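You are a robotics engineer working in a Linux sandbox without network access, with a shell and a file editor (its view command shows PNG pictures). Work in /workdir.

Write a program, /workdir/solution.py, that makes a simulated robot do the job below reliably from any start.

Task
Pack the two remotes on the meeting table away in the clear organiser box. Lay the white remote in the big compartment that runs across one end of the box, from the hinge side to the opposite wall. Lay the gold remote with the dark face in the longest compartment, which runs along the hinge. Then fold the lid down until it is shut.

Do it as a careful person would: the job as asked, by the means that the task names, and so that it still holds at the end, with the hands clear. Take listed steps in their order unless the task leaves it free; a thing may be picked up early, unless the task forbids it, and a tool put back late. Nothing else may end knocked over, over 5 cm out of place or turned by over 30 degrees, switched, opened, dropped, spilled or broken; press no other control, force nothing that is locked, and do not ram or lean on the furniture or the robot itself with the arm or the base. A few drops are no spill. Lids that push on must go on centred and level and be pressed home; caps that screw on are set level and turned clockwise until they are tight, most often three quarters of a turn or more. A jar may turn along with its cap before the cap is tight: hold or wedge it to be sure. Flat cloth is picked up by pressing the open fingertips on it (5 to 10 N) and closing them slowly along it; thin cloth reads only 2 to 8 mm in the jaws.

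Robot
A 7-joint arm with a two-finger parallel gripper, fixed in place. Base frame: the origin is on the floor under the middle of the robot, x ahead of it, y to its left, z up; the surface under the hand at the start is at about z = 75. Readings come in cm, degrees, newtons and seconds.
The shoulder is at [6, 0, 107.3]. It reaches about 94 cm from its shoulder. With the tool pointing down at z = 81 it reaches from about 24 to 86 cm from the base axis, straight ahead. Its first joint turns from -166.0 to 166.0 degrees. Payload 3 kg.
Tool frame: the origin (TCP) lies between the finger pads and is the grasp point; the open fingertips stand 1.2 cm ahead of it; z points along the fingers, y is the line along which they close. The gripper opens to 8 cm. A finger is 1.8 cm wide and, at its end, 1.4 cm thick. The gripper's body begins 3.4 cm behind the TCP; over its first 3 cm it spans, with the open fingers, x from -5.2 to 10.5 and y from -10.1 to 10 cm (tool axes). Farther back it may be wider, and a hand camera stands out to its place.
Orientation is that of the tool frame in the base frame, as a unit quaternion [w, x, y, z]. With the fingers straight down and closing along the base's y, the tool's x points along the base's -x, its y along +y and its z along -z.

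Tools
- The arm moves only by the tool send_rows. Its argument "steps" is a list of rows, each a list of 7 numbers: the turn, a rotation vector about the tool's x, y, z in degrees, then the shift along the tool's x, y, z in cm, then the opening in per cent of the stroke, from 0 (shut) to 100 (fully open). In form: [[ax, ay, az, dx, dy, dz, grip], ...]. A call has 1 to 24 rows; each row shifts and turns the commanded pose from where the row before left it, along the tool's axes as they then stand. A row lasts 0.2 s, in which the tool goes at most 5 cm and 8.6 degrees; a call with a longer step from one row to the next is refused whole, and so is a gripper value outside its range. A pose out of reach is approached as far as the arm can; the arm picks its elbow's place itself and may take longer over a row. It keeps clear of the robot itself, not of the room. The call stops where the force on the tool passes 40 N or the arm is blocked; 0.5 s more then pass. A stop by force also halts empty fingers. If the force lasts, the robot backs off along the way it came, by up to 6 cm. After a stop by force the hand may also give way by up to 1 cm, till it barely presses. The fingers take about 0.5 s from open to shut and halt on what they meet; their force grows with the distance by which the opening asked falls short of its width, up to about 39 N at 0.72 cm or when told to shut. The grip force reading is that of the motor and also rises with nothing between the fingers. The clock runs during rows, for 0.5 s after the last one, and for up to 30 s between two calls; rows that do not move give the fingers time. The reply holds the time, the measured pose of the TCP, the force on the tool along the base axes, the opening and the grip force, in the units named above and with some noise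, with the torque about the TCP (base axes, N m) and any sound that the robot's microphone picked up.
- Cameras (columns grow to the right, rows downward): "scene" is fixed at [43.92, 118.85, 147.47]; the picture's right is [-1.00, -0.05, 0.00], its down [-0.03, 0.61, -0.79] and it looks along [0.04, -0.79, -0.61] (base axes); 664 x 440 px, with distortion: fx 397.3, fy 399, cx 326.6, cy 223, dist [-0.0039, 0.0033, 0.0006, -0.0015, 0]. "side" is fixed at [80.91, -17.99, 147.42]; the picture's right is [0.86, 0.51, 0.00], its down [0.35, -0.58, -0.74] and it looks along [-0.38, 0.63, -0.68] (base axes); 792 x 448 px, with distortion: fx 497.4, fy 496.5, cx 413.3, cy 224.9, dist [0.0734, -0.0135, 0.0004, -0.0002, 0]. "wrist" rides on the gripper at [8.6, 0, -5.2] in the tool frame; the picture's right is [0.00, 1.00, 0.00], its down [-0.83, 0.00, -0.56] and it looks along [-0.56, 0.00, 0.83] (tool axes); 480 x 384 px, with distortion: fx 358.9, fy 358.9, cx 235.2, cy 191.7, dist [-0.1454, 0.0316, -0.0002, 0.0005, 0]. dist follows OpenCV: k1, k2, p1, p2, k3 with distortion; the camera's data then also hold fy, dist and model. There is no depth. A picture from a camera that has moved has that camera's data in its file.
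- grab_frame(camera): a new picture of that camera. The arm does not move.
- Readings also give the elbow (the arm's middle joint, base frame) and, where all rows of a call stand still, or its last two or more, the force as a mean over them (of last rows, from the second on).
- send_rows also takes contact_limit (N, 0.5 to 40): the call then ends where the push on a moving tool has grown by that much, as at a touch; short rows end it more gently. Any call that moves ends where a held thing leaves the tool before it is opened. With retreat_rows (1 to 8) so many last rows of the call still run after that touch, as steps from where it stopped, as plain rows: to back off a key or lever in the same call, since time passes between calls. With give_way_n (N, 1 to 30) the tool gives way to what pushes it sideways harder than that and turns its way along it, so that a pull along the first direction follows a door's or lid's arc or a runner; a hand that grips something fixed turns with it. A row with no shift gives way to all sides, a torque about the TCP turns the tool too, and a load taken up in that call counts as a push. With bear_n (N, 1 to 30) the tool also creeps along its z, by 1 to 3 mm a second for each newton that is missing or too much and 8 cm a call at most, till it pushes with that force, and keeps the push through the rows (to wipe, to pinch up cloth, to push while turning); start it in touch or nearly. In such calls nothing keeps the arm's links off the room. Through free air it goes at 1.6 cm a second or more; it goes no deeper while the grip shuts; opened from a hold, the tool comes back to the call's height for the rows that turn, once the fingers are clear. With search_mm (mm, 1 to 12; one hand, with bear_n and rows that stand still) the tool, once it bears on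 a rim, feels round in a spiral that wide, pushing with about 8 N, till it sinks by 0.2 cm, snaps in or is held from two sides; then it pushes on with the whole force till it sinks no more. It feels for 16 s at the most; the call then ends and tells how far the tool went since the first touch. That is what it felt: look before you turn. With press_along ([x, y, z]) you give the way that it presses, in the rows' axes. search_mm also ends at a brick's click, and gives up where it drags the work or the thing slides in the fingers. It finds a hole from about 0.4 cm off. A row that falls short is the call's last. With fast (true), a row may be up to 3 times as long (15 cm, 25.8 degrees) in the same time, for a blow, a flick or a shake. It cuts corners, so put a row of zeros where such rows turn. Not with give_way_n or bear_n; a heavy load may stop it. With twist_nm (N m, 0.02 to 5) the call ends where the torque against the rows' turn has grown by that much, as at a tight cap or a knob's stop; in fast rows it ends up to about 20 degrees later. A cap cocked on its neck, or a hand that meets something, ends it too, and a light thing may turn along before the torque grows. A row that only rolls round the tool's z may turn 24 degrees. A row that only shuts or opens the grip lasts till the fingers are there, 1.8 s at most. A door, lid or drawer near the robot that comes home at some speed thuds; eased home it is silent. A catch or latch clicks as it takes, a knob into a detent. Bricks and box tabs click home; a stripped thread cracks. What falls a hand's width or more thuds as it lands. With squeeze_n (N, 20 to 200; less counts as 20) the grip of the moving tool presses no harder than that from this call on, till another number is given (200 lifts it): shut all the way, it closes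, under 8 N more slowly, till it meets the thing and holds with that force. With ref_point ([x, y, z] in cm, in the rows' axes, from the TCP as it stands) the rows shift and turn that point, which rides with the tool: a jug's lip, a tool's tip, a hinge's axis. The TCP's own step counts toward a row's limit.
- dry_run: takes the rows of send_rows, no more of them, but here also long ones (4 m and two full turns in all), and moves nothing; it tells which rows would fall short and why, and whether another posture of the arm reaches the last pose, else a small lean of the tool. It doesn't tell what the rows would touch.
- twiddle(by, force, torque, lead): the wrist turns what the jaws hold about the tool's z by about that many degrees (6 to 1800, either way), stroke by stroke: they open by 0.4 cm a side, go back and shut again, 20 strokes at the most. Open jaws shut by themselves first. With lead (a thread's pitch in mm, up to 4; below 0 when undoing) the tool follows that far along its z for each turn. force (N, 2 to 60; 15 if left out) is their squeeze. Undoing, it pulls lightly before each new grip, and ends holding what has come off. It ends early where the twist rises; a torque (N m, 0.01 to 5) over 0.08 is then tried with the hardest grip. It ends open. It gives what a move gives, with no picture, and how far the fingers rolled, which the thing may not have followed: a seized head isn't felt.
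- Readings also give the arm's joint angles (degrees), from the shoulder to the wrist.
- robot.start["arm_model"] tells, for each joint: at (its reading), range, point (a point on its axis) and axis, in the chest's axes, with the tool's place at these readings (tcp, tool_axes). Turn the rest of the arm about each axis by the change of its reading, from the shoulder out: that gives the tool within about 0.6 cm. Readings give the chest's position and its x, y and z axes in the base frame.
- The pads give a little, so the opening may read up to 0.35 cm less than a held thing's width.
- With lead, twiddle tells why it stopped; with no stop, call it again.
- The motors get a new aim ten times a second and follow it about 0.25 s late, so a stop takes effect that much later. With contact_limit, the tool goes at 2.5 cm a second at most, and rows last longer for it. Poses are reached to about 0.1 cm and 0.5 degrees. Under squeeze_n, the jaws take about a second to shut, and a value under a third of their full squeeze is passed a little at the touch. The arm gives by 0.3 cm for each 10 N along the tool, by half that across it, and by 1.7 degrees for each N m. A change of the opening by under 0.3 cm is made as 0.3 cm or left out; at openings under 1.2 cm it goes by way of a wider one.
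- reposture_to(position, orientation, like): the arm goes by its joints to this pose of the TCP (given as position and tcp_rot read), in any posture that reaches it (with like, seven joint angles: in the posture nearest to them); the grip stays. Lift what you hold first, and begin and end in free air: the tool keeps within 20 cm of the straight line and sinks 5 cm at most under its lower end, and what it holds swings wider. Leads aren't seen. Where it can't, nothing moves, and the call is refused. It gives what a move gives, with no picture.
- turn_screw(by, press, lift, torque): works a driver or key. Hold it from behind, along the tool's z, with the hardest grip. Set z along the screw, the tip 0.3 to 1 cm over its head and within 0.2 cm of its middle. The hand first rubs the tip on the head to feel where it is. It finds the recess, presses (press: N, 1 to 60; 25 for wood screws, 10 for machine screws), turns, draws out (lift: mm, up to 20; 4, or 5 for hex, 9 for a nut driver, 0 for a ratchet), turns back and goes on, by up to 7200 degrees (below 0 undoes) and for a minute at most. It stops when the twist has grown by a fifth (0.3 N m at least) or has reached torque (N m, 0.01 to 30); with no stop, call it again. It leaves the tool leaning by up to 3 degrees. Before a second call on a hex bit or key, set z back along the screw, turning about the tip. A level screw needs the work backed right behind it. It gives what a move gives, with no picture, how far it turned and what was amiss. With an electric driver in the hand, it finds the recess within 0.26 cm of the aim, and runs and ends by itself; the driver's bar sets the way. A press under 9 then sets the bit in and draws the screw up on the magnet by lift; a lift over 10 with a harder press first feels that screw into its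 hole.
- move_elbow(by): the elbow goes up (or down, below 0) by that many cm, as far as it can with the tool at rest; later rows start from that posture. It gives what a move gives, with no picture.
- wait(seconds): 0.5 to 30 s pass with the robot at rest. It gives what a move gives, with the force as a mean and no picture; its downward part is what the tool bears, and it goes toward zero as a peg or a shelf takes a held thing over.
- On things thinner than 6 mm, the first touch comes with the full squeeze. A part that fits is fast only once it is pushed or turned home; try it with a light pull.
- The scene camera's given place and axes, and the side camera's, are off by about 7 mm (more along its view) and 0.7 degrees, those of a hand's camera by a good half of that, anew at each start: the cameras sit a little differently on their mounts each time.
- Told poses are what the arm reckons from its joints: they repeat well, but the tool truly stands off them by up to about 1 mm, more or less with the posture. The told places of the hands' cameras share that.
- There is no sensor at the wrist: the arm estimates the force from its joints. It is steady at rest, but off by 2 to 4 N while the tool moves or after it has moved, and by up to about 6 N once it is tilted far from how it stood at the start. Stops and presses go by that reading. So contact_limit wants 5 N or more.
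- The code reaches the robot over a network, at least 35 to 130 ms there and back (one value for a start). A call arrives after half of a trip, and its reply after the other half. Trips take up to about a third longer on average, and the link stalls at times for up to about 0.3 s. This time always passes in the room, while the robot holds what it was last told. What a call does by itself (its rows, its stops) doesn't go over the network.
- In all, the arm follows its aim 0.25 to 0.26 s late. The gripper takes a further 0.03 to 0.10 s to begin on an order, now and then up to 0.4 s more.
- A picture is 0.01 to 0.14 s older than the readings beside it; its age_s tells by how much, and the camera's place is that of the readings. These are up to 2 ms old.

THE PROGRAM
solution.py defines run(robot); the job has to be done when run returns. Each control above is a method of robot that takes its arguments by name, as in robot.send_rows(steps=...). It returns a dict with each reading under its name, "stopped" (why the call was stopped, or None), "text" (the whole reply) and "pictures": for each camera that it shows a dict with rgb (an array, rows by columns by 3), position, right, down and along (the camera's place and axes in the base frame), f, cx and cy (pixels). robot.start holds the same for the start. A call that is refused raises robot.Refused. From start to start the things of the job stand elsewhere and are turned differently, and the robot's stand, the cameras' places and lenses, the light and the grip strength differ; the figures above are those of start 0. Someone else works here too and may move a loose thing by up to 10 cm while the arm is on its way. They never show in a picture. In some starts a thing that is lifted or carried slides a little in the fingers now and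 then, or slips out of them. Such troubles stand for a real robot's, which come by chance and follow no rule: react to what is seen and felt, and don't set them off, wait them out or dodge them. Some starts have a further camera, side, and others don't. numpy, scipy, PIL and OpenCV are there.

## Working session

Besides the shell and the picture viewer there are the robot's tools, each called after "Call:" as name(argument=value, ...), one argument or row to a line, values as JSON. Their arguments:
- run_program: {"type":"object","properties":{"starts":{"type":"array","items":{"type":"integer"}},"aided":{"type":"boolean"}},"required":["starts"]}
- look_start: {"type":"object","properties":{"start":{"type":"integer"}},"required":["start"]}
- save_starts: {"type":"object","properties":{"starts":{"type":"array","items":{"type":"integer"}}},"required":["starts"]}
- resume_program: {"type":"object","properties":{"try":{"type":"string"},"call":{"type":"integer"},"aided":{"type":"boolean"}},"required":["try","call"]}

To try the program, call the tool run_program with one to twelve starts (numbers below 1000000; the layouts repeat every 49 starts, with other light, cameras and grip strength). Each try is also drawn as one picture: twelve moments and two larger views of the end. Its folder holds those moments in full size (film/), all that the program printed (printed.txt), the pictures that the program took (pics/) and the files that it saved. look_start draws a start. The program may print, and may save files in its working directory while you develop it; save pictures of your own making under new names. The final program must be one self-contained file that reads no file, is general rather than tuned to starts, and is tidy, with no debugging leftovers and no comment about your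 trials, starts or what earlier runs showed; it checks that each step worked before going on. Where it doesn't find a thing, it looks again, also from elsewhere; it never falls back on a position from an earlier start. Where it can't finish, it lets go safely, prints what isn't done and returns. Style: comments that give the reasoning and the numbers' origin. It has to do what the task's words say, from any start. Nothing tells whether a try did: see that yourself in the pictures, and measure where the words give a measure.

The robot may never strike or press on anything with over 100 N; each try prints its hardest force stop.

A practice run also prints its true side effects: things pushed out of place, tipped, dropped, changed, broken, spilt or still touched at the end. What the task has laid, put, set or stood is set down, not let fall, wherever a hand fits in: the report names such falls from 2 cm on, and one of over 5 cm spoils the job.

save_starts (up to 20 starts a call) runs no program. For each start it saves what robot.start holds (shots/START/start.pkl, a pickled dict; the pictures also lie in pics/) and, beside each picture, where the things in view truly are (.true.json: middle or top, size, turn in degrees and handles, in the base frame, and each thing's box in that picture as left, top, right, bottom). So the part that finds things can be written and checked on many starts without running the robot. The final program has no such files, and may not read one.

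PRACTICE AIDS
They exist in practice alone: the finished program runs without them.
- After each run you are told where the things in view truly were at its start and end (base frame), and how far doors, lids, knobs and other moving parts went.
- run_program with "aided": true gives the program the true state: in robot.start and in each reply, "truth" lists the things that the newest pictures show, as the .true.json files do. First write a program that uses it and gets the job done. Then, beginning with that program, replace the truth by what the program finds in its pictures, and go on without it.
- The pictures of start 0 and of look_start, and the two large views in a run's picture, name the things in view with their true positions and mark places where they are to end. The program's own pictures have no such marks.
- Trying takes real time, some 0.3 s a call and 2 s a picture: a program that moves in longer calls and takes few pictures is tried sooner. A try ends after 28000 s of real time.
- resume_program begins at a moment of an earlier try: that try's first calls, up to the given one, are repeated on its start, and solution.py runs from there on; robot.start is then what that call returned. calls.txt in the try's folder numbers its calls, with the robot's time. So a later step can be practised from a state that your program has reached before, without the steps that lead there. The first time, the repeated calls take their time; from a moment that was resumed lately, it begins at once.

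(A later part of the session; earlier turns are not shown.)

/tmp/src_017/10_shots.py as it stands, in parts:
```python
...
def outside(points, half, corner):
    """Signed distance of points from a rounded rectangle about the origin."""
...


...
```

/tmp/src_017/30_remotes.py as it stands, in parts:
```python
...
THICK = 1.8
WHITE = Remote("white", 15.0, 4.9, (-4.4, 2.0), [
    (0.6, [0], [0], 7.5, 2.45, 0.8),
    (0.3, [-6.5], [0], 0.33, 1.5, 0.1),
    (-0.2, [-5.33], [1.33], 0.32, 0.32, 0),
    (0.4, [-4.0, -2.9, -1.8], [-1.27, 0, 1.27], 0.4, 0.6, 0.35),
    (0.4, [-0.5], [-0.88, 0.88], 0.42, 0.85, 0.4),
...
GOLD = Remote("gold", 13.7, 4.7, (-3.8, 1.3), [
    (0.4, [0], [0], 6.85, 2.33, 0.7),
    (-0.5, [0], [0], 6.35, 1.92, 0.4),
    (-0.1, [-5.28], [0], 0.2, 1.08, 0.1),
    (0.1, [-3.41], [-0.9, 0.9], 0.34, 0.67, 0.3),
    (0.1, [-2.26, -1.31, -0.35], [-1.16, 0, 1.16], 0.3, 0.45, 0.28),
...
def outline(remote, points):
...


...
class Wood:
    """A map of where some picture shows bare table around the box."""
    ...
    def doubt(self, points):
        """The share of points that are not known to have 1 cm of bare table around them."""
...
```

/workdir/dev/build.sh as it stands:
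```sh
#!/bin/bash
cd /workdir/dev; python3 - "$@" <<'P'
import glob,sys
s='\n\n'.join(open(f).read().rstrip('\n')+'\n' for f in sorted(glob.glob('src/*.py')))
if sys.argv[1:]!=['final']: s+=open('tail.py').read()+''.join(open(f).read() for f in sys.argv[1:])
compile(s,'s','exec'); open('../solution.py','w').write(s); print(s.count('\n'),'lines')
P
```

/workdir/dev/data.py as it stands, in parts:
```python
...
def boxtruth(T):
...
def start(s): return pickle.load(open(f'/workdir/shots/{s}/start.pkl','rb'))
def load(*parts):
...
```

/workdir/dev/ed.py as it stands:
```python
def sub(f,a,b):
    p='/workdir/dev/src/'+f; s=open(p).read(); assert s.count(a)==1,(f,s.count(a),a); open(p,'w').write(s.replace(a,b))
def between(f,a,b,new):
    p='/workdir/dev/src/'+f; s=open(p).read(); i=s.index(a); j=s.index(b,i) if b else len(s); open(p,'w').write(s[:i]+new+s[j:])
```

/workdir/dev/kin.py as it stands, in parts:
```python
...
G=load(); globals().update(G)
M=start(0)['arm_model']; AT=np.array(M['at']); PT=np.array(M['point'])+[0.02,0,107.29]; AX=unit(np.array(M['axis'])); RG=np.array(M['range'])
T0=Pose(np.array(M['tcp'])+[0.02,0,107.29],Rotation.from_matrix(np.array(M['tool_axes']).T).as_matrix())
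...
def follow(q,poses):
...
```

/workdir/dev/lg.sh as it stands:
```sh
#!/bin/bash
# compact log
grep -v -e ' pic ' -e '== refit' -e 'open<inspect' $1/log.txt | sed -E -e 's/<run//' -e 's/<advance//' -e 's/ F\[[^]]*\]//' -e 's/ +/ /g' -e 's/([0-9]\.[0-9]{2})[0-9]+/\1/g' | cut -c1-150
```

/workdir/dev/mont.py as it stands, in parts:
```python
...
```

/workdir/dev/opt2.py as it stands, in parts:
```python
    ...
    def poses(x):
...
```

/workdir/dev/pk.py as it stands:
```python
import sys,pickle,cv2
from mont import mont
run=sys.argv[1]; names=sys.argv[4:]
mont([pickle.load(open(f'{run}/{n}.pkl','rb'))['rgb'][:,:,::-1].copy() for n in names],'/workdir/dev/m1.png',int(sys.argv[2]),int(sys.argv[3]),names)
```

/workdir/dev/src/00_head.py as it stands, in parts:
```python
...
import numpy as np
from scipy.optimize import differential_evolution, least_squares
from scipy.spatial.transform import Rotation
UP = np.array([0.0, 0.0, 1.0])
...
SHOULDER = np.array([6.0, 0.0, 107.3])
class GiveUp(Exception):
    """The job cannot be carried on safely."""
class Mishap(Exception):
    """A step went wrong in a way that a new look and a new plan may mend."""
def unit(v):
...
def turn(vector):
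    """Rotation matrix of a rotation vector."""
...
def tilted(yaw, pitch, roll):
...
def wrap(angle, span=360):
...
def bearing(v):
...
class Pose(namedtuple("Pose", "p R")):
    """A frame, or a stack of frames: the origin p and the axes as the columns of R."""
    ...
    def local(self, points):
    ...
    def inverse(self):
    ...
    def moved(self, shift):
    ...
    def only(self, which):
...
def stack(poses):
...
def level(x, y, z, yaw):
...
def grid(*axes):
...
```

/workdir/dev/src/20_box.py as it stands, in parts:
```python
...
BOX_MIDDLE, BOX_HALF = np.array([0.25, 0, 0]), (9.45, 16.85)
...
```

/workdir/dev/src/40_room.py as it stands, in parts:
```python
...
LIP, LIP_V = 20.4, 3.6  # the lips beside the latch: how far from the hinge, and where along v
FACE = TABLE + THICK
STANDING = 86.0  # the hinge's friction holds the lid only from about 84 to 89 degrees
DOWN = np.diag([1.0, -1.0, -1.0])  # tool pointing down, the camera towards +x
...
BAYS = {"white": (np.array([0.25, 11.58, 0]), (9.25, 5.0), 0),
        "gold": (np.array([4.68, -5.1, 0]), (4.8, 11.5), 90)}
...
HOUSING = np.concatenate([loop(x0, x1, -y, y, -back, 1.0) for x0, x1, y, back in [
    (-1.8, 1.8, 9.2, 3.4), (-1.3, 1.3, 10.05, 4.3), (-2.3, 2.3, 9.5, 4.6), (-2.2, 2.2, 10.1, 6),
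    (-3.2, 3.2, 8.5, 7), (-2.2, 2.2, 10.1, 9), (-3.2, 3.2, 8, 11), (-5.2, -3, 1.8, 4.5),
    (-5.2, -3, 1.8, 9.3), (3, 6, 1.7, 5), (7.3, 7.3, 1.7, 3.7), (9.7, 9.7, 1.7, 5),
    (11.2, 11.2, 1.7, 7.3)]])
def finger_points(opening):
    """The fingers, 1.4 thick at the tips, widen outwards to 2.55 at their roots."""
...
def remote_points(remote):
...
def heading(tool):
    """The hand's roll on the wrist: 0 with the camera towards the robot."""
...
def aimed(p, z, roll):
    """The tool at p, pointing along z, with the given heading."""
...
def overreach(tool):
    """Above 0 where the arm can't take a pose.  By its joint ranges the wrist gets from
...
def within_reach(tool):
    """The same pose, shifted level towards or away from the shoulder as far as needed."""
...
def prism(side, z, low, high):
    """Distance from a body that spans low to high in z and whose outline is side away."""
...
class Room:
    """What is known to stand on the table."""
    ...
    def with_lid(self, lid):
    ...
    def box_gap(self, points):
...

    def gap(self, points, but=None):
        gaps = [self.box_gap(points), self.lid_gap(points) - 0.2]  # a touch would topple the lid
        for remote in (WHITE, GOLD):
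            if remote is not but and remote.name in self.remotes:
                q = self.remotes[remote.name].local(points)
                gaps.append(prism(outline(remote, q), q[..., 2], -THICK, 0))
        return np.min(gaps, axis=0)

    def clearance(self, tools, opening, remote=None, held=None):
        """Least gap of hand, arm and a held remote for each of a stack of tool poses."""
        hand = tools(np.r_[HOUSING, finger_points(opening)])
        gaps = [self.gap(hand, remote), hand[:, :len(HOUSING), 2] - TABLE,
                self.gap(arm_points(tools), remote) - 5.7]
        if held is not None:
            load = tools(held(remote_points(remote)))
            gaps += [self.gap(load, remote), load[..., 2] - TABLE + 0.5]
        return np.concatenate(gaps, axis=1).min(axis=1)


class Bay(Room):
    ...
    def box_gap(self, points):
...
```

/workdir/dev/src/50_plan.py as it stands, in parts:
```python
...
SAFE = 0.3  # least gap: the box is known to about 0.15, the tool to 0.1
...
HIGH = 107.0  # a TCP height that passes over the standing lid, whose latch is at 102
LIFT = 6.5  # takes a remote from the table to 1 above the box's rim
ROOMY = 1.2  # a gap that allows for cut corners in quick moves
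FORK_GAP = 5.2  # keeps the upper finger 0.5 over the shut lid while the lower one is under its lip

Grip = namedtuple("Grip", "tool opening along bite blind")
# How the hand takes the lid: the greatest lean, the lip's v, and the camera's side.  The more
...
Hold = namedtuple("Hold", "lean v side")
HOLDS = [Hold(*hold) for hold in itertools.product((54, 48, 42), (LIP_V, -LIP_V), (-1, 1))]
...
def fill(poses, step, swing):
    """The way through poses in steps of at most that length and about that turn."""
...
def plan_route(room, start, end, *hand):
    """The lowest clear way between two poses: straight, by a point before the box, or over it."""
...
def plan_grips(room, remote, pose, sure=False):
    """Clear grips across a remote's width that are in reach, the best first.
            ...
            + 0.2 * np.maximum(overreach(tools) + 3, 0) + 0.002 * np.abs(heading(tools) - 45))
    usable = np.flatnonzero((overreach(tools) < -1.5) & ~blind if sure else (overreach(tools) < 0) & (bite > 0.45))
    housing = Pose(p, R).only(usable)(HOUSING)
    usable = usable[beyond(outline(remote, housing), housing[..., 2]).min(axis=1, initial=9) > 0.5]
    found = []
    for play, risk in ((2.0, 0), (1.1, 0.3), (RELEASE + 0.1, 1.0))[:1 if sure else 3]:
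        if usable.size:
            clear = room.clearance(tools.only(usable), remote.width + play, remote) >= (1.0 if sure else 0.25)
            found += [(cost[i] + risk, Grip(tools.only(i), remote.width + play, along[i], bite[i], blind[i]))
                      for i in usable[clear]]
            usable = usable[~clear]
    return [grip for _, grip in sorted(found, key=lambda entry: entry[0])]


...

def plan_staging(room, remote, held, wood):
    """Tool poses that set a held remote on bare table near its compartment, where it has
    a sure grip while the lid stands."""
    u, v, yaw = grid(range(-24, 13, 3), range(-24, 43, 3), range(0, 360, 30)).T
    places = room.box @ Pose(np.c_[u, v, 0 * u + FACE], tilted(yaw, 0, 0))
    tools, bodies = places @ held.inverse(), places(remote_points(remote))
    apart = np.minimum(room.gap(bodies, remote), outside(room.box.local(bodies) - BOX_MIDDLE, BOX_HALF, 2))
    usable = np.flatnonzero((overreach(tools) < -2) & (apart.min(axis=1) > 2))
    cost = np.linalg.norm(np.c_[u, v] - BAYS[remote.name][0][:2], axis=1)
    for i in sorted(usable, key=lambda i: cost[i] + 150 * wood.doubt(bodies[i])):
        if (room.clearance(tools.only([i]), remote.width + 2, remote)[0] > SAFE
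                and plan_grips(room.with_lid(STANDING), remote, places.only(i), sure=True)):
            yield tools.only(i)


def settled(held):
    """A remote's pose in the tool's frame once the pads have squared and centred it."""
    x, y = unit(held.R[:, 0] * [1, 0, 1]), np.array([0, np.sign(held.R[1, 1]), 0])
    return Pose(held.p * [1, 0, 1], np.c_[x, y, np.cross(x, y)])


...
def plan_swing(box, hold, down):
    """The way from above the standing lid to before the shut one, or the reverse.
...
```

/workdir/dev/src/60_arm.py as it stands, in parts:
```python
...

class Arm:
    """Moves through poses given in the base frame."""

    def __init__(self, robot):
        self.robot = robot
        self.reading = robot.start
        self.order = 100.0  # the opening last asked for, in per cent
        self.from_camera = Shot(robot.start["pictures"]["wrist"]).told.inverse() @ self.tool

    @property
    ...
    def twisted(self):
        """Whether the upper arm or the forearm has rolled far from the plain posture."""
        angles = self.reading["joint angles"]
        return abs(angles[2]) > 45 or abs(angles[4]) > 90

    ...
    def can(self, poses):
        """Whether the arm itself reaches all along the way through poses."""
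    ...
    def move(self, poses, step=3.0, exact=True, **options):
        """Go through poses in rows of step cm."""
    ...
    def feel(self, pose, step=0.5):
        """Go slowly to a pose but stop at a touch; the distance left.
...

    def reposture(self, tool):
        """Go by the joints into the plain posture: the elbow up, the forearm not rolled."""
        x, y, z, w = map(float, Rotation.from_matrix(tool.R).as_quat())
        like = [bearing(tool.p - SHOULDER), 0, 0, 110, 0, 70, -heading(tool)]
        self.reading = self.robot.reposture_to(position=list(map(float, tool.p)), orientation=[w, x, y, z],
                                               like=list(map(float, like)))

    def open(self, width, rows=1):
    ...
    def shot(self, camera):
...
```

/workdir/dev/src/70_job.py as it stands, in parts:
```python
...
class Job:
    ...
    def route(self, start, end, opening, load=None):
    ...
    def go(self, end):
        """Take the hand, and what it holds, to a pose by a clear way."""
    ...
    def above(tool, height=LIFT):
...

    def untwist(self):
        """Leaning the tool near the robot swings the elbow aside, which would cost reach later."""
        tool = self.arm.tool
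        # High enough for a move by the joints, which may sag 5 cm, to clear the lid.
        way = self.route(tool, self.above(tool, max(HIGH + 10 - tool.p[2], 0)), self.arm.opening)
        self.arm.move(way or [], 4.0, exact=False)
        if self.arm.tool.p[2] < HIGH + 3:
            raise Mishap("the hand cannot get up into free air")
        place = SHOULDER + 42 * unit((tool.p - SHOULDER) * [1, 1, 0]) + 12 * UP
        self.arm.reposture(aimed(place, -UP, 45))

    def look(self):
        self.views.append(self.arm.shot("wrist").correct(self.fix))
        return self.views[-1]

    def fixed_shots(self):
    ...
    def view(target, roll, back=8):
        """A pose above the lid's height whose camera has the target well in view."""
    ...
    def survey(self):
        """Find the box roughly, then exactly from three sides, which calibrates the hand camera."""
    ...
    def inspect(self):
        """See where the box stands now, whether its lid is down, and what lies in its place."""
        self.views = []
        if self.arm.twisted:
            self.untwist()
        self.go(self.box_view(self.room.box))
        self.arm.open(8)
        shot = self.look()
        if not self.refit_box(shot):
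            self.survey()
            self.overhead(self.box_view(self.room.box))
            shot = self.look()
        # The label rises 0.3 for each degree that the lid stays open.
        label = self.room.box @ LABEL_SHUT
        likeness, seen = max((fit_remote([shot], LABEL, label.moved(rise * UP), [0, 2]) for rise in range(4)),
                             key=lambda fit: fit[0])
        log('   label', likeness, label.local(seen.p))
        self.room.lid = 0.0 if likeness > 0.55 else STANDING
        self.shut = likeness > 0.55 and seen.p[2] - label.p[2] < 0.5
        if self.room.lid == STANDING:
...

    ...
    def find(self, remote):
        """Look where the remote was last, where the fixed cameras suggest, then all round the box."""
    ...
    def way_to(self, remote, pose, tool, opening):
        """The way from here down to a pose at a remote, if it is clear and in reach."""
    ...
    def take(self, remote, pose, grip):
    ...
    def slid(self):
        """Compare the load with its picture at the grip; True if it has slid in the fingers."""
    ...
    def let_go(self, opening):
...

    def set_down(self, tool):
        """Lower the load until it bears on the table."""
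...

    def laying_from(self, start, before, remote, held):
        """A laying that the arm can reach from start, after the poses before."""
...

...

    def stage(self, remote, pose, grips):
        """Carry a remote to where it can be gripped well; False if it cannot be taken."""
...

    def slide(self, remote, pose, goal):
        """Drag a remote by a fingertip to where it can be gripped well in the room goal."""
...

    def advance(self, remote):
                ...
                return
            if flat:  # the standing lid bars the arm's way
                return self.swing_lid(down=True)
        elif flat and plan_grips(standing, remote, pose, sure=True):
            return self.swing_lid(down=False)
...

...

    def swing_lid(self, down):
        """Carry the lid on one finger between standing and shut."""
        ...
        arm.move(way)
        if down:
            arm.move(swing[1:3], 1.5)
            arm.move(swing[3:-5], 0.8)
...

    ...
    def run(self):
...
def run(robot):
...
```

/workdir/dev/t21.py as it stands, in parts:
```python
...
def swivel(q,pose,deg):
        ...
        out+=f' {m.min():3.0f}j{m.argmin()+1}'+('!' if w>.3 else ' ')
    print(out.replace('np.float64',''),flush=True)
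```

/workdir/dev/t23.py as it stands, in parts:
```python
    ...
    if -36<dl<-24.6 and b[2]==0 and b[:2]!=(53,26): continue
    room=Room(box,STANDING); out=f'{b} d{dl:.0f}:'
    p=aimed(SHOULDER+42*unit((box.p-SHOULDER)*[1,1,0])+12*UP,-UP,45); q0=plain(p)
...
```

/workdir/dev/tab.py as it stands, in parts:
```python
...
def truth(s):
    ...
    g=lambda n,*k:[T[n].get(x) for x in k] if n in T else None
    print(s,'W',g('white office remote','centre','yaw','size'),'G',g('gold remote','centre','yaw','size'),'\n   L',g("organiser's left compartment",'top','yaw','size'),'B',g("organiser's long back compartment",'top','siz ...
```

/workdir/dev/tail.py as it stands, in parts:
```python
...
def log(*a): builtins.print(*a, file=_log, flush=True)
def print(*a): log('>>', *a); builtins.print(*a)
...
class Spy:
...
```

```bash
cd /workdir/dev; export OMP_NUM_THREADS=1 OPENBLAS_NUM_THREADS=1; python3 - <<'E'
from data import *
print({tuple(start(s)['chest position']) for s in range(60)},{str(start(s)['chest axes']) for s in range(60)},{tuple(start(s)['arm_model']['point'][0]) for s in range(60)})
from ed import *
sub('60_arm.py','''class Arm:
''','''def plain_posture(tool):
    """Rough joint angles for a tool that points down: the elbow up, the forearm not rolled."""
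    return np.array([bearing(tool.p - SHOULDER), 0, 0, 110, 0, 70, -heading(tool)])


class Joints:
    """A model of the arm, to foresee how its joints will run."""

    def __init__(self, start):
        model = {name: np.array(value, float) for name, value in start["arm_model"].items()}
        chest = Pose(np.array(start["chest position"], float), np.transpose(start["chest axes"]))
        self.at, self.range = model["at"], model["range"]
        self.points, self.axes = chest(model["point"]), unit(model["axis"]) @ chest.R.T
        self.tool = chest @ Pose(model["tcp"], model["tool_axes"].T)

    def towards(self, postures, goal):
        """A step of each posture towards a tool pose by the least change, as the arm takes it."""
        link, points, axes = level(0, 0, 0, 0), [], []
        for point, axis, change in zip(self.points, self.axes, (postures - self.at).T):
            R = turn(np.outer(change, axis))
            link = link @ Pose(point - R @ point, R)
            points.append(link([point])[:, 0])
            axes.append(link.R @ axis)
        tool = link @ self.tool
        motion = np.concatenate([np.cross(axes, tool.p - points) / 100, axes], axis=2).swapaxes(0, 1)
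        miss = np.c_[(goal.p - tool.p) / 100, Rotation.from_matrix(goal.R @ tool.R.swapaxes(1, 2)).as_rotvec()]
        change = np.degrees(miss[:, None] @ np.linalg.pinv(motion))[:, 0]
        return postures + change / np.maximum(np.abs(change).max(axis=1, keepdims=True) / 15, 1)

    def best_start(self, way):
        """The posture from which the arm follows a way with the most degrees to spare in
        every joint, and that margin.  Racing joints, as by a straight wrist, count against it."""
        postures = plain_posture(way[0]) + np.outer(range(-75, 76, 15), [-0.8, 0, 1, 0, 0, 0, 0])
        for _ in range(20):
            postures = self.towards(postures, way[0])
        starts, margins = postures, np.full(len(postures), np.inf)
        for pose in fill(way, 1.5, 3):
            last, postures = postures, self.towards(self.towards(postures, pose), pose)
            spare = np.minimum(postures - self.range[:, 0], self.range[:, 1] - postures).min(axis=1)
            margins = np.minimum(margins, spare - np.abs(postures - last).max(axis=1))
        return margins.max(), starts[margins.argmax()]


class Arm:
''')
sub('60_arm.py','''        self.reading = robot.start
''','''        self.reading = robot.start
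        self.joints = Joints(robot.start)
''')
between('60_arm.py','    def reposture(','        self.reading = self.robot.reposture_to','''    def reposture(self, tool, like):
        x, y, z, w = map(float, Rotation.from_matrix(tool.R).as_quat())
''')
sub('60_arm.py','abs(angles[2]) > 45','abs(angles[2]) > 35')
E
cat > t24.py <<'E'
from t21 import *
import time
J=Joints(start(0)); rng=np.random.default_rng(0)
for b in sorted(B,key=lambda b:(b[2],b[0],b[1]))[::1]:
    box=level(b[0],b[1],0,b[2]); dl=wrap(b[2]-bearing(box.p-SHOULDER)); side=1 if dl>0 else -1
    if -36<dl<-24.6 and b[2]==0 and b[:2]!=(53,26): continue
    room=Room(box,STANDING); out=f'{b} d{dl:.0f}:'; t=time.time()
    for lean in (54,48,42):
      for down in (True,False):
        sw=plan_swing(box,Hold(lean,-side*LIP_V,side),down)
        top=within_reach(sw[0].moved(UP*(114-sw[0].p[2])))
        way=plan_route(room.with_lid(STANDING if down else 0),top,sw[0],FORK_GAP)
        m,q=J.best_start([top]+way+sw[1:]); ms=[]
        for d in (-6,6):
            Q,w=follow(swivel(q,top,d),way+sw); ms.append(np.minimum(Q-RG[:,0],RG[:,1]-Q).min()-100*(w>.3))
        out+=f' | {m:3.0f} ({min(ms):3.0f}) q3 {q[2]:3.0f}'
    print(out.replace('np.float64','').replace('.0)',')'),flush=True)
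E
python3 t24.py
```

```text
{(-0.01, -0.0, 107.31), (-0.02, -0.01, 107.31), (0.0, -0.0, 107.29), (0.0, 0.01, 107.3), (-0.0, 0.0, 107.28), (0.01, -0.03, 107.31), (-0.01, 0.0, 107.3), (0.01, -0.0, 107.31), (0.01, -0.0, 107.3), (0.0, -0.01, 107.31), (-0.0, -0.01, 107.3), (0.0, 0.0, 107.32), (0.01, -0.01, 107.28), (0.01, -0.02, 107.31), (0.02, -0.01, 107.28), (0.02, -0.0, 107.3), (0.01, 0.01, 107.31), (0.0, 0.01, 107.29), (-0.01, 0.0, 107.29), (-0.01, 0.01, 107.31), (-0.01, 0.01, 107.3), (-0.02, -0.01, 107.29), (0.02, -0.01, 107.32), (-0.02, 0.0, 107.3), (-0.0, -0.0, 107.31), (-0.0, -0.0, 107.3), (-0.01, -0.01, 107.3), (-0.0, -0.01, 107.29), (0.01, -0.01, 107.3), (0.01, 0.0, 107.32), (-0.01, 0.02, 107.3), (0.0, -0.01, 107.32), (0.0, 0.02, 107.29), (0.02, 0.0, 107.29), (0.02, 0.01, 107.3), (0.03, -0.0, 107.29), (0.01, 0.01, 107.28), (-0.01, 0.01, 107.29), (-0.02, 0.01, 107.3), (0.02, -0.02, 107.29), (0.02, -0.01, 107.3), (-0.0, 0.01, 107.31)} {'[[1.0, -0.0002, 0.0], [0.0002, 1.0, 0.0], [0.0, 0.0, 1.0]]', '[[1.0, 0.0004, 0.0], [-0.0004, 1.0, 0.0], [0.0, 0.0, 1.0]]', '[[1.0, 0.0, 0.0], [0.0, 1.0, 0.0], [0.0, 0.0, 1.0]]'} {(6.0, 0.0, 0.0)}
((67), (-23), (-45)) d-24: |  36 ( 38) q3  14 |  34 ( 37) q3 -12 |  41 ( 42) q3  27 |  34 ( 38) q3 -15 |  44 ( 45) q3  39 |  35 ( 31) q3 -28
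((53), (26), (0)) d-29: |  25 (  7) q3 -27 |  16 ( 19) q3 -23 |  26 (  9) q3 -27 |  17 ( 20) q3 -26 |  27 ( 11) q3 -13 |  18 ( 21) q3 -28
((53), (36), (0)) d-37: |  38 ( 24) q3 -14 |  31 ( 33) q3 -32 |  38 ( 40) q3   0 |  32 ( 34) q3 -35 |  39 ( 41) q3   0 |  33 ( 35) q3 -33
((63), (26), (0)) d-25: |  35 ( 37) q3  14 |  29 ( 33) q3 -29 |  38 ( 40) q3  28 |  30 ( 33) q3 -31 |  40 ( 42) q3  28 |  31 ( 28) q3 -38
((23), (60), (45)) d-29: |  39 ( 40) q3  14 |  31 ( 23) q3 -34 |  40 ( 41) q3  14 |  32 ( 22) q3 -36 |  42 ( 43) q3  14 |  33 ( 24) q3 -35
((48), (42), (45)) d0: |  -6 (  0) q3  60 | -35 (-100) q3  26 |  -1 (  0) q3  60 | -26 (-99) q3  26 |   8 (  7) q3  60 | -16 (-100) q3  29
((55), (28), (45)) d15: |  18 ( 20) q3 -43 |  14 ( 15) q3  26 |  22 ( 24) q3 -63 |  15 ( 14) q3  28 |  27 ( 27) q3 -43 |  16 (-99) q3  31
((55), (35), (45)) d9: |  10 ( 11) q3 -58 |   7 (-100) q3  -0 |  15 ( 16) q3 -58 |  10 (-100) q3   8 |  22 ( 23) q3 -58 |  15 ( 12) q3  13
((62), (28), (45)) d18: |  25 ( 26) q3 -28 |  25 ( 26) q3  -5 |  30 ( 31) q3 -51 |  27 ( 28) q3  11 |  37 ( 38) q3 -51 |  28 (-99) q3  33
((62), (42), (45)) d8: |  12 ( 13) q3 -48 |  11 (-100) q3 -24 |  20 ( 20) q3 -48 |  16 (-100) q3 -11 |  31 ( 31) q3 -48 |  16 (-99) q3   8
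((69), (21), (45)) d27: |  40 ( 41) q3 -27 |  37 ( 40) q3  14 |  45 ( 47) q3 -27 |  38 ( 41) q3  17 |  47 ( 48) q3 -38 |  38 ( 30) q3  19
((44), (53), (90)) d36: |  47 ( 48) q3 -14 |  40 ( 43) q3   4 |  48 ( 49) q3 -14 |  41 ( 41) q3  18 |  48 ( 50) q3 -14 |  42 ( 44) q3 -20
((54), (53), (90)) d42: |  26 ( 33) q3  14 | -22 (-84) q3  62 |  26 ( 33) q3  14 | -22 (-84) q3  52 |  26 ( 33) q3  14 | -22 (-85) q3  39
((26), (-58), (270)) d-19: |  25 ( 27) q3  28 |  24 ( 26) q3  -7 |  29 ( 31) q3  52 |  25 ( 27) q3 -21 |  36 ( 37) q3  41 |  26 (-99) q3 -36
((26), (-53), (270)) d-21: |  26 ( 26) q3   0 |  17 ( 21) q3 -22 |  28 ( 26) q3   0 |  18 ( 22) q3 -28 |  29 ( 31) q3  15 |  19 ( 23) q3 -31
```

```bash
cd /workdir/dev; export OMP_NUM_THREADS=1 OPENBLAS_NUM_THREADS=1; python3 - <<'E'
from ed import *
sub('60_arm.py','np.outer(range(-75, 76, 15), [-0.8','np.outer(range(-80, 81, 8), [-0.8')
sub('60_arm.py','''        return margins.max(), starts[margins.argmax()]''','''        margins = minimum_filter1d(margins, 3)  # the arm only comes near the posture asked for
        return margins.max(), starts[margins.argmax()]''')
sub('00_head.py','from scipy.optimize','from scipy.ndimage import minimum_filter1d\nfrom scipy.optimize')
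sub('50_plan.py','''LIFT = 6.5''','''ALOFT = 115.0  # high enough for a move by the joints, which may sag 5 cm
LIFT = 6.5''')
between('40_room.py','    def gap(self, points, but=None):','    def clearance','''    def remote_gap(self, points, but=None):
        gap = np.full(points.shape[:-1], np.inf)
        for remote in (WHITE, GOLD):
            if remote is not but and remote.name in self.remotes:
                q = self.remotes[remote.name].local(points)
                gap = np.minimum(gap, prism(outline(remote, q), q[..., 2], -THICK, 0))
        return gap

    def gap(self, points, but=None):
        lid_gap = self.lid_gap(points) - 0.2  # a touch would topple the lid
        return np.min([self.box_gap(points), lid_gap, self.remote_gap(points, but)], axis=0)

''')
between('70_job.py','    def untwist(','    def look(','''    def reposture(self, end, like):
        """Rise into free air, and go by the joints to a pose there."""
        tool = self.arm.tool
        way = self.route(tool, self.above(tool, max(ALOFT - tool.p[2], 0)), self.arm.opening)
        self.arm.move(way or [], 4.0, exact=False)
        if self.arm.tool.p[2] < HIGH + 3:
            raise Mishap("the hand cannot get up into free air")
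        self.arm.reposture(end, like)

    def untwist(self):
        """Undo the elbow's drift to one side, which costs reach and is not allowed for in plans."""
        if self.arm.twisted:
            place = (SHOULDER + 45 * unit((self.arm.tool.p - SHOULDER) * [1, 1, 0])) * [1, 1, 0] + ALOFT * UP
            self.reposture(aimed(place, -UP, 45), plain_posture(aimed(place, -UP, 45)))

''')
sub('70_job.py','''        if self.arm.twisted:
            self.untwist()
        self.go(self.box_view''','''        self.untwist()
        self.go(self.box_view''')
between('70_job.py','    def swing_lid(','        if down:\n            arm.move(swing[1:3]','''    def choose_swing(self, down):
        """Of the clear ways to swing the lid, the one that leans most and still leaves the joints
        10 degrees to spare: a pose aloft, the posture there, the way to the lid and the swing."""
        options = []
        for hold in HOLDS:
            swing = plan_swing(self.room.box, hold, down)
            top = self.above(swing[0], ALOFT - swing[0].p[2])
            if overreach(stack(swing)).max() < -1 and self.room.remote_gap(stack(swing)(HOUSING)).min() > 0.6:
                way = self.route(top, swing[0], FORK_GAP)
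                if way:
                    margin, posture = self.arm.joints.best_start([top] + way + swing[1:])
                    options.append(((min(margin, 10), hold.lean, margin, hold), top, posture, way, swing))
        if not options:
            raise GiveUp("the lid is out of reach")
        log('   hold', *max(options, key=lambda option: option[0])[0][::-1], max(options, key=lambda option: option[0])[2])
        return max(options, key=lambda option: option[0])[1:]

    def swing_lid(self, down):
        """Carry the lid on one finger between standing and shut."""
        arm, room = self.arm, self.room
        self.swings += 1
        if self.swings > 6:
            raise GiveUp("the lid does not follow the hand")
        top, posture, way, swing = self.choose_swing(down)
        self.reposture(top, posture)
        if not arm.can(way + swing[1::2] + swing[-1:]):
            raise Mishap("the arm cannot follow the lid")
        arm.open(FORK_GAP)
        arm.move(way)
''')
sub('70_job.py','''            if flat:  # the standing lid bars the arm's way
                return''','''            if flat:  # the standing lid bars the arm's way
                self.inspect()
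                return''')
E
cat > t25.py <<'E'
import glob,re,numpy as np
for d in sorted(glob.glob('../runs/02[5-9]*_start*')+glob.glob('../runs/0[3-9]*_start*')):
    L=open(d+'/log.txt').read().split('\n'); prev=None; last=''
    for l in L:
        if l.startswith('#') and ' pic ' not in l and ' dry ' not in l: last=l
        if l.startswith('     lid'):
            n=[np.array(x.split(),float) for x in re.findall(r'\[(.*?)\]',l)]
            if prev is not None and len(n)==len(prev) and not re.search('pack|slide|stage|swing_lid n|set_down|recover|flip',last.replace('approach<take<pack','')) :
                if max(np.abs(a-b).max() for a,b in zip(n,prev))>1: print(d,last[:50],prev,n)
            prev=n
E
python3 t25.py | cut -c1-250
```

```text
../runs/026_start16 #33 t85.0  swing_lid<advance n22 p[46.87, 39.7, 82 [array([58.4, 36. ]), array([19.4, 12. , 75.9]), array([-17.4,   4.2,  75.9])] [array([58.4, 36. ]), array([19.4, 12. , 75.9]), array([-19.6,   4.2,  75.9])]
../runs/026_start16 #101 t210.4  swing_lid<advance n22 p[49.42, 39.65, [array([58.4, 36. ]), array([-12. ,  23.7,  75.9]), array([-19.6,   4.2,  75.9])] [array([58.5, 36. ]), array([-12.1,  23.7,  75.9]), array([-17.4,   4.1,  75.9])]
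```

```bash
cd /workdir/dev; export OMP_NUM_THREADS=1 OPENBLAS_NUM_THREADS=1; cat > t26.py <<'E'
from t21 import *
np.set_printoptions(precision=1)
for s in (16,24,36,46):
    T=truth(s); b=boxtruth(T); room=Room(level(b[0],b[1],0,b[2]),STANDING)
    for r,n in ((WHITE,'white office remote'),(GOLD,'gold remote')): room.remotes[r.name]=level(*T[n]['centre'][:2],FACE,T[n]['yaw']+90)
    print(s,room.box.local(room.remotes['gold'].p),T['gold remote']['yaw']+90-b[2])
    for hold in HOLDS:
        g=[room.remote_gap(stack(fill(plan_swing(room.box,hold,d),.5,3))(np.r_[HOUSING,finger_points(FORK_GAP)])).min() for d in (True,False)]
        print('  ',tuple(hold),np.array(g),end='')
    print()
E
python3 t26.py
```

```text
16 [-17.4   4.2  76.8] -71.0
   (54, 3.6, -1) [-0.6 -0.6]   (54, 3.6, 1) [-0.6 -0.6]   (54, -3.6, -1) [-0.4 -0.4]   (54, -3.6, 1) [-0.4 -0.4]   (48, 3.6, -1) [0.3 0.3]   (48, 3.6, 1) [0.3 0.3]   (48, -3.6, -1) [0.3 0.4]   (48, -3.6, 1) [0.3 0.4]   (42, 3.6, -1) [1.1 1.2]   (42, 3.6, 1) [1.1 1.2]   (42, -3.6, -1) [1.1 1.2]   (42, -3.6, 1) [1.1 1.2]
24 [-21.1  14.   76.8] 1.0
   (54, 3.6, -1) [5.3 5.4]   (54, 3.6, 1) [5.3 5.4]   (54, -3.6, -1) [11.9 11.9]   (54, -3.6, 1) [8.7 8.7]   (48, 3.6, -1) [5.8 5.8]   (48, 3.6, 1) [5.8 5.8]   (48, -3.6, -1) [12.1 12.1]   (48, -3.6, 1) [9. 9.]   (42, 3.6, -1) [6.  6.1]   (42, 3.6, 1) [6.  6.1]   (42, -3.6, -1) [12.3 12.3]   (42, -3.6, 1) [9.3 9.3]
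36 [-20.4 -10.   76.8] 69.0
   (54, 3.6, -1) [4.  4.1]   (54, 3.6, 1) [4.  4.1]   (54, -3.6, -1) [-0.6 -0.6]   (54, -3.6, 1) [-0.6 -0.6]   (48, 3.6, -1) [4.3 4.3]   (48, 3.6, 1) [4.3 4.3]   (48, -3.6, -1) [0.3 0.3]   (48, -3.6, 1) [0.3 0.3]   (42, 3.6, -1) [4.6 4.6]   (42, 3.6, 1) [4.6 4.6]   (42, -3.6, -1) [1.1 1.2]   (42, -3.6, 1) [1.1 1.2]
46 [-22.7 -17.9  76.8] 125.0
   (54, 3.6, -1) [11.2 11.2]   (54, 3.6, 1) [12.3 12.3]   (54, -3.6, -1) [5.9 5.9]   (54, -3.6, 1) [5.9 5.9]   (48, 3.6, -1) [12. 12.]   (48, 3.6, 1) [12.6 12.6]   (48, -3.6, -1) [6.3 6.3]   (48, -3.6, 1) [6.3 6.3]   (42, 3.6, -1) [12.7 12.7]   (42, 3.6, 1) [12.9 12.9]   (42, -3.6, -1) [6.7 6.7]   (42, -3.6, 1) [6.7 6.7]
```

```bash
cd /workdir/dev; export OMP_NUM_THREADS=1 OPENBLAS_NUM_THREADS=1; python3 - <<'E'
from ed import *
between('50_plan.py','def plan_staging(','def settled(','''def plan_staging(room, remote, ending, wood):
    """The tool poses ending, given in the frame of the remote as they leave it, so placed that it
    lies on bare table near its compartment and has a sure grip while the lid stands."""
    u, v, yaw = grid(range(-24, 13, 3), range(-24, 43, 3), range(0, 360, 30)).T
    places = room.box @ Pose(np.c_[u, v, 0 * u + FACE], tilted(yaw, 0, 0))
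    trail = 1 + 0.5 * (len(ending) > 1)  # one that is turned over trails along the table
    bodies = places(remote_points(remote) * [trail, 1, 1])
    apart = np.minimum(room.gap(bodies, remote), outside(room.box.local(bodies) - BOX_MIDDLE, BOX_HALF, 2))
    reach = np.max([overreach(places @ tool) for tool in ending], axis=0)
    cost = np.linalg.norm(np.c_[u, v] - BAYS[remote.name][0][:2], axis=1)
    for i in sorted(np.flatnonzero((reach < -2) & (apart.min(axis=1) > 2)),
                    key=lambda i: cost[i] + 150 * wood.doubt(bodies[i])):
        tools = [places.only(i) @ tool for tool in ending]
        if (room.clearance(stack(tools), remote.width + 2, remote).min() > SAFE
                and plan_grips(room.with_lid(STANDING), remote, places.only(i), sure=True)):
            yield tools


def plan_flip(remote, held):
    """Tool poses that turn a remote end over end, in the frame of the remote as they leave it.

    It hangs just past upright, its free end on the table.  The hand sinks and draws away a third
    faster than it tips, so that it trails, cannot jam, and turns between the pads until it lies.
    The hand straightens meanwhile, to keep the camera off the table.
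    """
    down_it = held.R[:, 0] * np.sign(held.R[0, 0])
    length = held.p @ down_it + remote.length / 2
    tip = np.radians(np.linspace(6, 84, 14))
    height = np.maximum(length * np.cos(tip), 1.7)  # the fingertips reach 1.35 under the TCP
    lean = np.minimum(96 - np.degrees(np.arcsin(down_it[2])), np.interp(height, [1.7, 10.5], [10, 76]))
    x = length * (1 - 1.3 * (1 - np.sin(tip))) - remote.length / 2
    return [Pose(np.array([x, 0, z - THICK]), tilted(0, lean, 0) @ DOWN) for x, z, lean in zip(x, height, lean)]


''')
sub('50_plan.py','''Grip = namedtuple("Grip", "tool opening along bite blind")''','''Grip = namedtuple("Grip", "tool opening along bite blind lean")''')
sub('50_plan.py','''            found += [(cost[i] + risk, Grip(tools.only(i), remote.width + play, along[i], bite[i], blind[i]))
                      for i in usable[clear]]''','''            found += [(cost[i] + risk, Grip(tools.only(i), remote.width + play, along[i], bite[i], blind[i],
                                            pitch[i] * np.sign(along[i]))) for i in usable[clear]]''')
between('70_job.py','    def set_down(','    def laying_from','''    def set_down(self, tool, *then):
        """Lower the load until it bears on the table, and go on from that touch through then."""
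        arm = self.arm
        self.go(self.above(tool, 4))
        self.exit = [self.above(tool)]
        arm.feel(tool.moved(-0.15 * UP))
        if then:
            early = max(arm.tool.p[2] - tool.p[2], 0)
            arm.move([pose.moved(early * UP) for pose in then], 0.8)
            self.exit = [self.above(arm.tool)]
        self.let_go(self.load[0].width + 1.2)

''')
between('70_job.py','    def stage(','    def slide(','''    def stage(self, remote, pose, grips, flip=False):
        """Carry a remote to where it can be gripped well; False if it cannot be taken."""
        wood = Wood(self.views, self.room.box)
        for grip in grips[:12]:
            way, held = self.way_to(remote, pose, grip.tool, grip.opening), settled(grip.tool.inverse() @ pose)
            ending = plan_flip(remote, held) if flip else [held.inverse()]
            for tools in itertools.islice(plan_staging(self.room, remote, ending, wood), 8 if way else 0):
                carry = self.route(self.above(grip.tool), self.above(tools[0], 4), remote.width, (remote, held))
                if carry and self.arm.can(way + carry + tools[::3]):
                    log('   stage', flip, grip.lean, self.room.box.local(tools[-1].p), tools[0].R[:, 2])
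                    self.take(remote, pose, grip)
                    self.set_down(*tools)
                    return True
        return False

    def flip(self, remote, pose, grips):
        """Turn a remote face up.  The more the hand leans back to take it, the less it must lean after."""
        grips = [grip for grip in grips if abs(grip.along) == 1 and grip.lean >= 20 and not grip.blind]
        return self.stage(remote, pose, sorted(grips, key=lambda grip: -grip.lean), flip=True)

''')
E
cat > x4.py <<'E'

def run(robot):
    job = Job(Spy(robot)); job.survey(); job.inspect()
    pose = job.find(GOLD)
    grips = [g for g in plan_grips(job.room, GOLD, pose) if g.bite > 1.1]
    move = job.arm.move
    def slow(poses, step=3.0, **k):
        if step == 0.8 and len(poses) > 10:
            for i in range(0, len(poses), 3):
                move(poses[i:i + 3], step, **k); job.arm.shot('scene'); job.arm.shot(job.fixed[-1]) if len(job.fixed) > 1 else 0
        else: move(poses, step, **k)
    job.arm.move = slow
    log(job.flip(GOLD, pose, grips))
    p = job.arm.tool.p - 5 * job.arm.tool.R[:, 0]
    for roll in (0, 75, -75):
        job.go(job.view(p, roll)); job.look()
    job.go(job.view(p, 0).moved(-17 * UP) @ level(-6, 0, 0, 0)); job.look(); job.fixed_shots()
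E
./build.sh x4.py
```

```text
1578 lines
```

Call:
run_program(
  starts=[0],
  aided=true,
)

```text
start 0: the program crashed; ended at 57 s after 30 calls; force stops 0; side effects: gold remote was let fall 3 cm into its place; picture: runs/028_start0/film.png
truly, at the start (base frame, cm): white office remote middle [49.8, 73.1, 75.9], turned -2.0 degrees; organiser's left compartment top [58.7, 47.7, 75.2], turned -90.0 degrees; gold remote middle [37.9, 23.9, 75.9], turned -128.0 degrees; organiser's long back compartment top [63.2, 30.8, 75.2], turned -90.0 degrees; organiser lid middle [69.1, 36.0, 90.4], turned to 86.0 degrees (shut 0.0, open 191.0); organiser latch middle [67.0, 36.0, 101.0], turned to 26.0 degrees (shut 0.0, open 80.0); pen barrel middle [56.1, 10.9, 75.6], turned 176.0 degrees; pen barrel middle [58.7, 7.1, 75.6], turned 146.0 degrees; pen cap middle [61.1, 11.5, 75.8], turned 81.0 degrees; pen cap middle [63.1, 13.8, 75.8], turned -96.0 degrees; plus key middle [34.7, 25.3, 76.9], slid to -0.0 (shut 0.0, open 0.1)
truly, at the end (base frame, cm): white office remote middle [49.8, 73.1, 75.9], turned -2.0 degrees; organiser's left compartment top [58.7, 47.7, 75.2], turned -90.0 degrees; gold remote middle [37.2, 24.2, 75.9], turned -128.0 degrees; organiser's long back compartment top [63.2, 30.8, 75.2], turned -90.0 degrees; organiser lid middle [69.1, 36.0, 90.4], turned to 86.0 degrees (shut 0.0, open 191.0); minus key middle [35.2, 26.9, 76.9], slid to -0.0 (shut 0.0, open 0.1); plus key middle [34.1, 25.5, 76.9], slid to -0.0 (shut 0.0, open 0.1); clean key middle [35.5, 25.5, 76.9], slid to -0.0 (shut 0.0, open 0.1); timer key middle [36.2, 26.4, 76.9], slid to -0.0 (shut 0.0, open 0.1); lock key middle [34.8, 24.6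, 76.9], slid to -0.0 (shut 0.0, open 0.1); quiet key middle [36.2, 24.9, 76.9], slid to -0.0 (shut 0.0, open 0.1); eco key middle [37.0, 25.8, 76.9], slid to -0.0 (shut 0.0, open 0.1); light key middle [35.5, 24.0, 76.9], slid to -0.0 (shut 0.0, open 0.1); sleep key middle [37.0, 24.4, 76.9], slid to -0.0 (shut 0.0, open 0.1); swing key middle [37.7, 25.3, 76.9], slid to -0.0 (shut 0.0, open 0.1); turbo key middle [36.3, 23.4, 76.9], slid to -0.0 (shut 0.0, open 0.1)
truly, parts that move: organiser lid turns from 0 (shut) to 191 (open) degrees: 86 at the start, 86 to 86 on the way, 86 at the end; organiser latch turns from 0 (shut) to 80 (open) degrees: 26 at the start, 26 to 26 on the way, 26 at the end; plus key slides from 0 (shut) to 1 (open) mm: -0 at the start, -0 to -0 on the way, -0 at the end; clean key slides from 0 (shut) to 1 (open) mm: -0 at the start, -0 to -0 on the way, -0 at the end; lock key slides from 0 (shut) to 1 (open) mm: -0 at the start, -0 to -0 on the way, -0 at the end; timer key slides from 0 (shut) to 1 (open) mm: -0 at the start, -0 to -0 on the way, -0 at the end; quiet key slides from 0 (shut) to 1 (open) mm: -0 at the start, -0 to -0 on the way, -0 at the end; eco key slides from 0 (shut) to 1 (open) mm: -0 at the start, -0 to -0 on the way, -0 at the end
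Traceback (most recent call last):
  File "solution.py", line 1574, in run
    log(job.flip(GOLD, pose, grips))
        ~~~~~~~~^^^^^^^^^^^^^^^^^^^
  File "solution.py", line 1359, in flip
    return self.stage(remote, pose, sorted(grips, key=lambda grip: -grip.lean), flip=True)
           ~~~~~~~~~~^^^^^^^^^^^^^^^^^^^^^^^^^^^^^^^^^^^^^^^^^^^^^^^^^^^^^^^^^^^^^^^^^^^^^
  File "solution.py", line 1351, in stage
    self.take(remote, pose, grip)
    ~~~~~~~~~^^^^^^^^^^^^^^^^^^^^
  File "solution.py", line 1265, in take
    self.back_off()
    ~~~~~~~~~~~~~^^
  File "solution.py", line 1052, in back_off
    self.arm.move(way, 1.5)
    ~~~~~~~~~~~~~^^^^^^^^^^
  File "solution.py", line 1572, in slow
    else: move(poses, step, **k)
          ~~~~^^^^^^^^^^^^^^^^^^
  File "solution.py", line 969, in move
    if not self.send(self.rows(fill([self.tool, part[0]], 4, 7)[:3] + part[1:]), **options):
           ~~~~~~~~~^^^^^^^^^^^^^^^^^^^^^^^^^^^^^^^^^^^^^^^^^^^^^^^^^^^^^^^^^^^^^^^^^^^^^^^
  File "solution.py", line 961, in send
    raise Mishap(why)
<run_path>.Mishap: stopped in row 5: the held thing left the tool; the commanded pose is now the measured one
```

```bash
cd /workdir/dev; ./lg.sh ../runs/028_start0 | tail -12; python3 sm.py 026 | grep -A1 start0; ls ../runs/028_start0; python3 pk.py ../runs/028_start0 2 480 p025_wrist p029_wrist
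```

```text
 examine gold 0.85 [-20.42 -12.09 76.8 ]
 stage True 35.0 [-21. 0.15 76.7 ] [ 0. 0.87 -0.48]
#22 t46.3 open<approach<take<stage<flip n1 p[31.11, 19.14, 106.97] w6.69 q[23, -44, 13, 157, 10, 66, -9] 
#24 t50.5 slow<go<approach<take<stage<flip n17 p[32.02, 28.75, 84.29] w6.69 q[20, 8, 37, 151, -62, 46, -32] 
 close look 0.88 0.22 0.00
#26 t51.9 slow<take<stage<flip n3 p[33.13, 27.51, 79.91] w6.69 q[21, 17, 32, 148, -72, 47, -24] 
#27 t54.0 slow<feel<take<stage<flip n7 p[33.22, 27.56, 76.85] w6.69 q[22, 24, 30, 146, -79, 48, -18] 
#28 t55.5 open<take<stage<flip n1 p[33.21, 27.55, 76.85] w4.65 q[22, 24, 30, 146, -79, 48, -18] 
 lid 86.0 box [58.4 36. ] 0 | [-8.6 37.1 75.9] 88 0 | [-20.5 -12. 75.9] -38 0
 grip -1.0 1.4 6.7 [4.79 0. 3.42] 
#30 t57.2 slow<back_off<take<stage<flip n5 p[33.03, 27.5, 83.39] w0.0 q[19, 9, 35, 151, -65, 45, -30] stopped in row 5: the held thing left the tool; 
 lid 86.0 box [58.4 36. ] 0 | [-8.6 37.1 75.9] 88 0 | [-21.2 -11.8 75.9] -38 0
026_start0 slide touch@29:slide<adv h1.8 grip h4.0 grip hold54,3.6,-1 rep
     lid 86.0 box [58.4 36. ] 0  ->  lid -0.0 box [58.5 35.9] 0 | [ 0.6 11.4 76.1] 1 0 | [ 4.1 -2. 76.1] -94 0
calls.txt
film
film.png
log.txt
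p002_scene.pkl
p003_side.pkl
p005_wrist.pkl
p007_wrist.pkl
p010_wrist.pkl
p014_wrist.pkl
p015_scene.pkl
p016_side.pkl
p019_wrist.pkl
p025_wrist.pkl
p029_wrist.pkl
pics
printed.txt
solution.py
```

View /workdir/dev/m1.png

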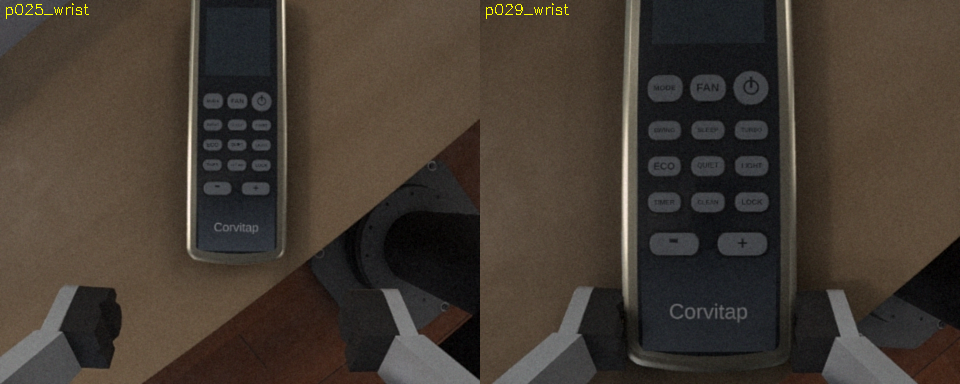

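```bash
cd /workdir/dev; cat > t27.py <<'E'
from data import *
import re,sys
from scipy.spatial.transform import Rotation
for d in sorted(sum((glob.glob(f'../runs/{n}_start*') for n in sys.argv[1:]),[])):
    L=open(d+'/log.txt').read().split('\n'); out=[]
    for i,l in enumerate(L):
        if l.startswith('   grip'):
            n=int(re.match(r'#(\d+)',[x for x in L[:i] if ' pic ' in x][-1]).group(1)); r=pickle.load(open(f'{d}/p{n:03d}_wrist.pkl','rb'))['reading']
            w,x,y,z=r['tcp_rot']; R=Rotation.from_quat([x,y,z,w]).as_matrix()
            ev=''
            for m in L[i+1:]:
                if m.startswith('   grip') or 'let_go' in m: break
                if m.startswith('   in hand'):
                    v=[float(a) for a in re.findall(r'-?\d+\.\d*',m)]
                    if abs(v[5])>1.5 or np.hypot(v[1],v[3])>.15: ev+=f' slid({v[1]:.1f},{v[3]:.1f},{v[5]:.0f})'
                if 'left the tool' in m: ev+=' LOST:'+m.split()[2][:12]+' t%.1f'%(float(m.split()[1][1:])-r['t']); break
            out.append(f"{'W' if r['grip_width']>4.78 else 'G'} F{r['gripper_force']:.0f} z{r['position'][2]-76.8:.2f} lean{np.degrees(np.arccos(-R[2,2])):.0f}{ev}")
    print(d[8:],' | '.join(out))
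E
python3 t27.py 025 026 027 028
```

```text
025_start46 
026_start0 W F39 z0.17 lean28 | G F39 z-0.22 lean0
026_start12 W F29 z-0.11 lean0 | G F29 z-0.18 lean0
026_start16 W F28 z0.17 lean28 | W F28 z-0.12 lean10 | G F27 z-0.20 lean0
026_start24 W F24 z0.06 lean28 | W F24 z0.00 lean20 LOST:go<pack<adva t3.2 | W F24 z0.00 lean20 LOST:back_off<tak t1.7 | W F24 z0.05 lean20 | G F24 z-0.10 lean0
026_start3 W F27 z0.11 lean28 slid(-0.0,-0.5,-4) | G F27 z-0.25 lean0
026_start36 
026_start46 W F25 z0.08 lean20 | W F25 z-0.27 lean0 | G F25 z-0.20 lean0
026_start9 
027_start36 W F36 z0.05 lean20 | W F36 z-0.01 lean20 | G F36 z0.08 lean20
027_start53 W F24 z-0.25 lean0 | G F24 z-0.30 lean0
027_start56 W F40 z-0.05 lean20 | G F39 z-0.10 lean0
027_start59 W F38 z-0.12 lean0 | G F36 z-0.20 lean0
027_start66 W F25 z-0.06 lean10 | G F25 z-0.17 lean0
027_start68 W F32 z0.02 lean28 slid(0.0,0.0,3) | G F31 z-0.15 lean0
027_start70 W F24 z0.04 lean10 LOST:go<pack<adva t4.1 | W F24 z-0.23 lean0 LOST:back_off<tak t2.0 | W F24 z-0.23 lean0 | G F24 z-0.20 lean0
027_start83 W F41 z-0.31 lean0 | G F41 z-0.16 lean0
027_start9 W F32 z-0.19 lean0 | G F32 z-0.28 lean0 LOST:go<pack<adva t4.5 | G F32 z-0.14 lean0 LOST:back_off<tak t1.6 | G F32 z-0.24 lean0 slid(0.1,-0.5,4)
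027_start90 W F25 z-0.23 lean0 slid(-0.0,-0.4,-3) LOST:go<pack<adva t6.4 | W F25 z0.17 lean20
027_start94 W F40 z-0.26 lean0 | G F40 z-0.22 lean0
027_start96 W F20 z-0.32 lean0 LOST:back_off<tak t1.5 | W F20 z-0.21 leannan | G F20 z-0.14 lean0 LOST:back_off<tak t1.3 | G F20 z-0.23 lean0
028_start0 G F39 z0.05 lean35 LOST:slow<back_of t1.7/workdir/dev/t27.py:17: RuntimeWarning: invalid value encountered in arccos
  out.append(f"{'W' if r['grip_width']>4.78 else 'G'} F{r['gripper_force']:.0f} z{r['position'][2]-76.8:.2f} lean{np.degrees(np.arccos(-R[2,2])):.0f}{ev}")
```

```bash
cd /workdir/dev; cat > x5.py <<'E'

def run(robot):
    job = Job(Spy(robot)); job.survey(); job.inspect(); arm = job.arm
    arm.open(6.7)
    for lean in (0, 10, 20, 28, 35, 42, -10, -20):
        p = job.room.box([-14, 24, 0]); z = tilted(-60, -lean, 0) @ DOWN
        tool = Pose(p + 79 * UP, tilted(210, lean, 0) @ np.diag([-1., 1, -1]))
        job.go(tool)
        arm.move([tool.moved(-2.2 * UP)], 1)
        for k in range(14):
            arm.move([tool.moved(-(2.3 + 0.1 * k) * UP)], 1, exact=False)
            log('   T', lean, round(float(tool.R[2, 0]), 2), round(79 - 2.3 - 0.1 * k, 2), arm.reading['position'][2], arm.reading['ft_force'][2])
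            if k == 0: f0 = arm.reading['ft_force'][2]
            if abs(arm.reading['ft_force'][2] - f0) > 8: break
        arm.move([tool], 1)
    arm.open(3); job.look(); arm.open(0); job.look()
E
./build.sh x5.py
```

```text
1577 lines
```

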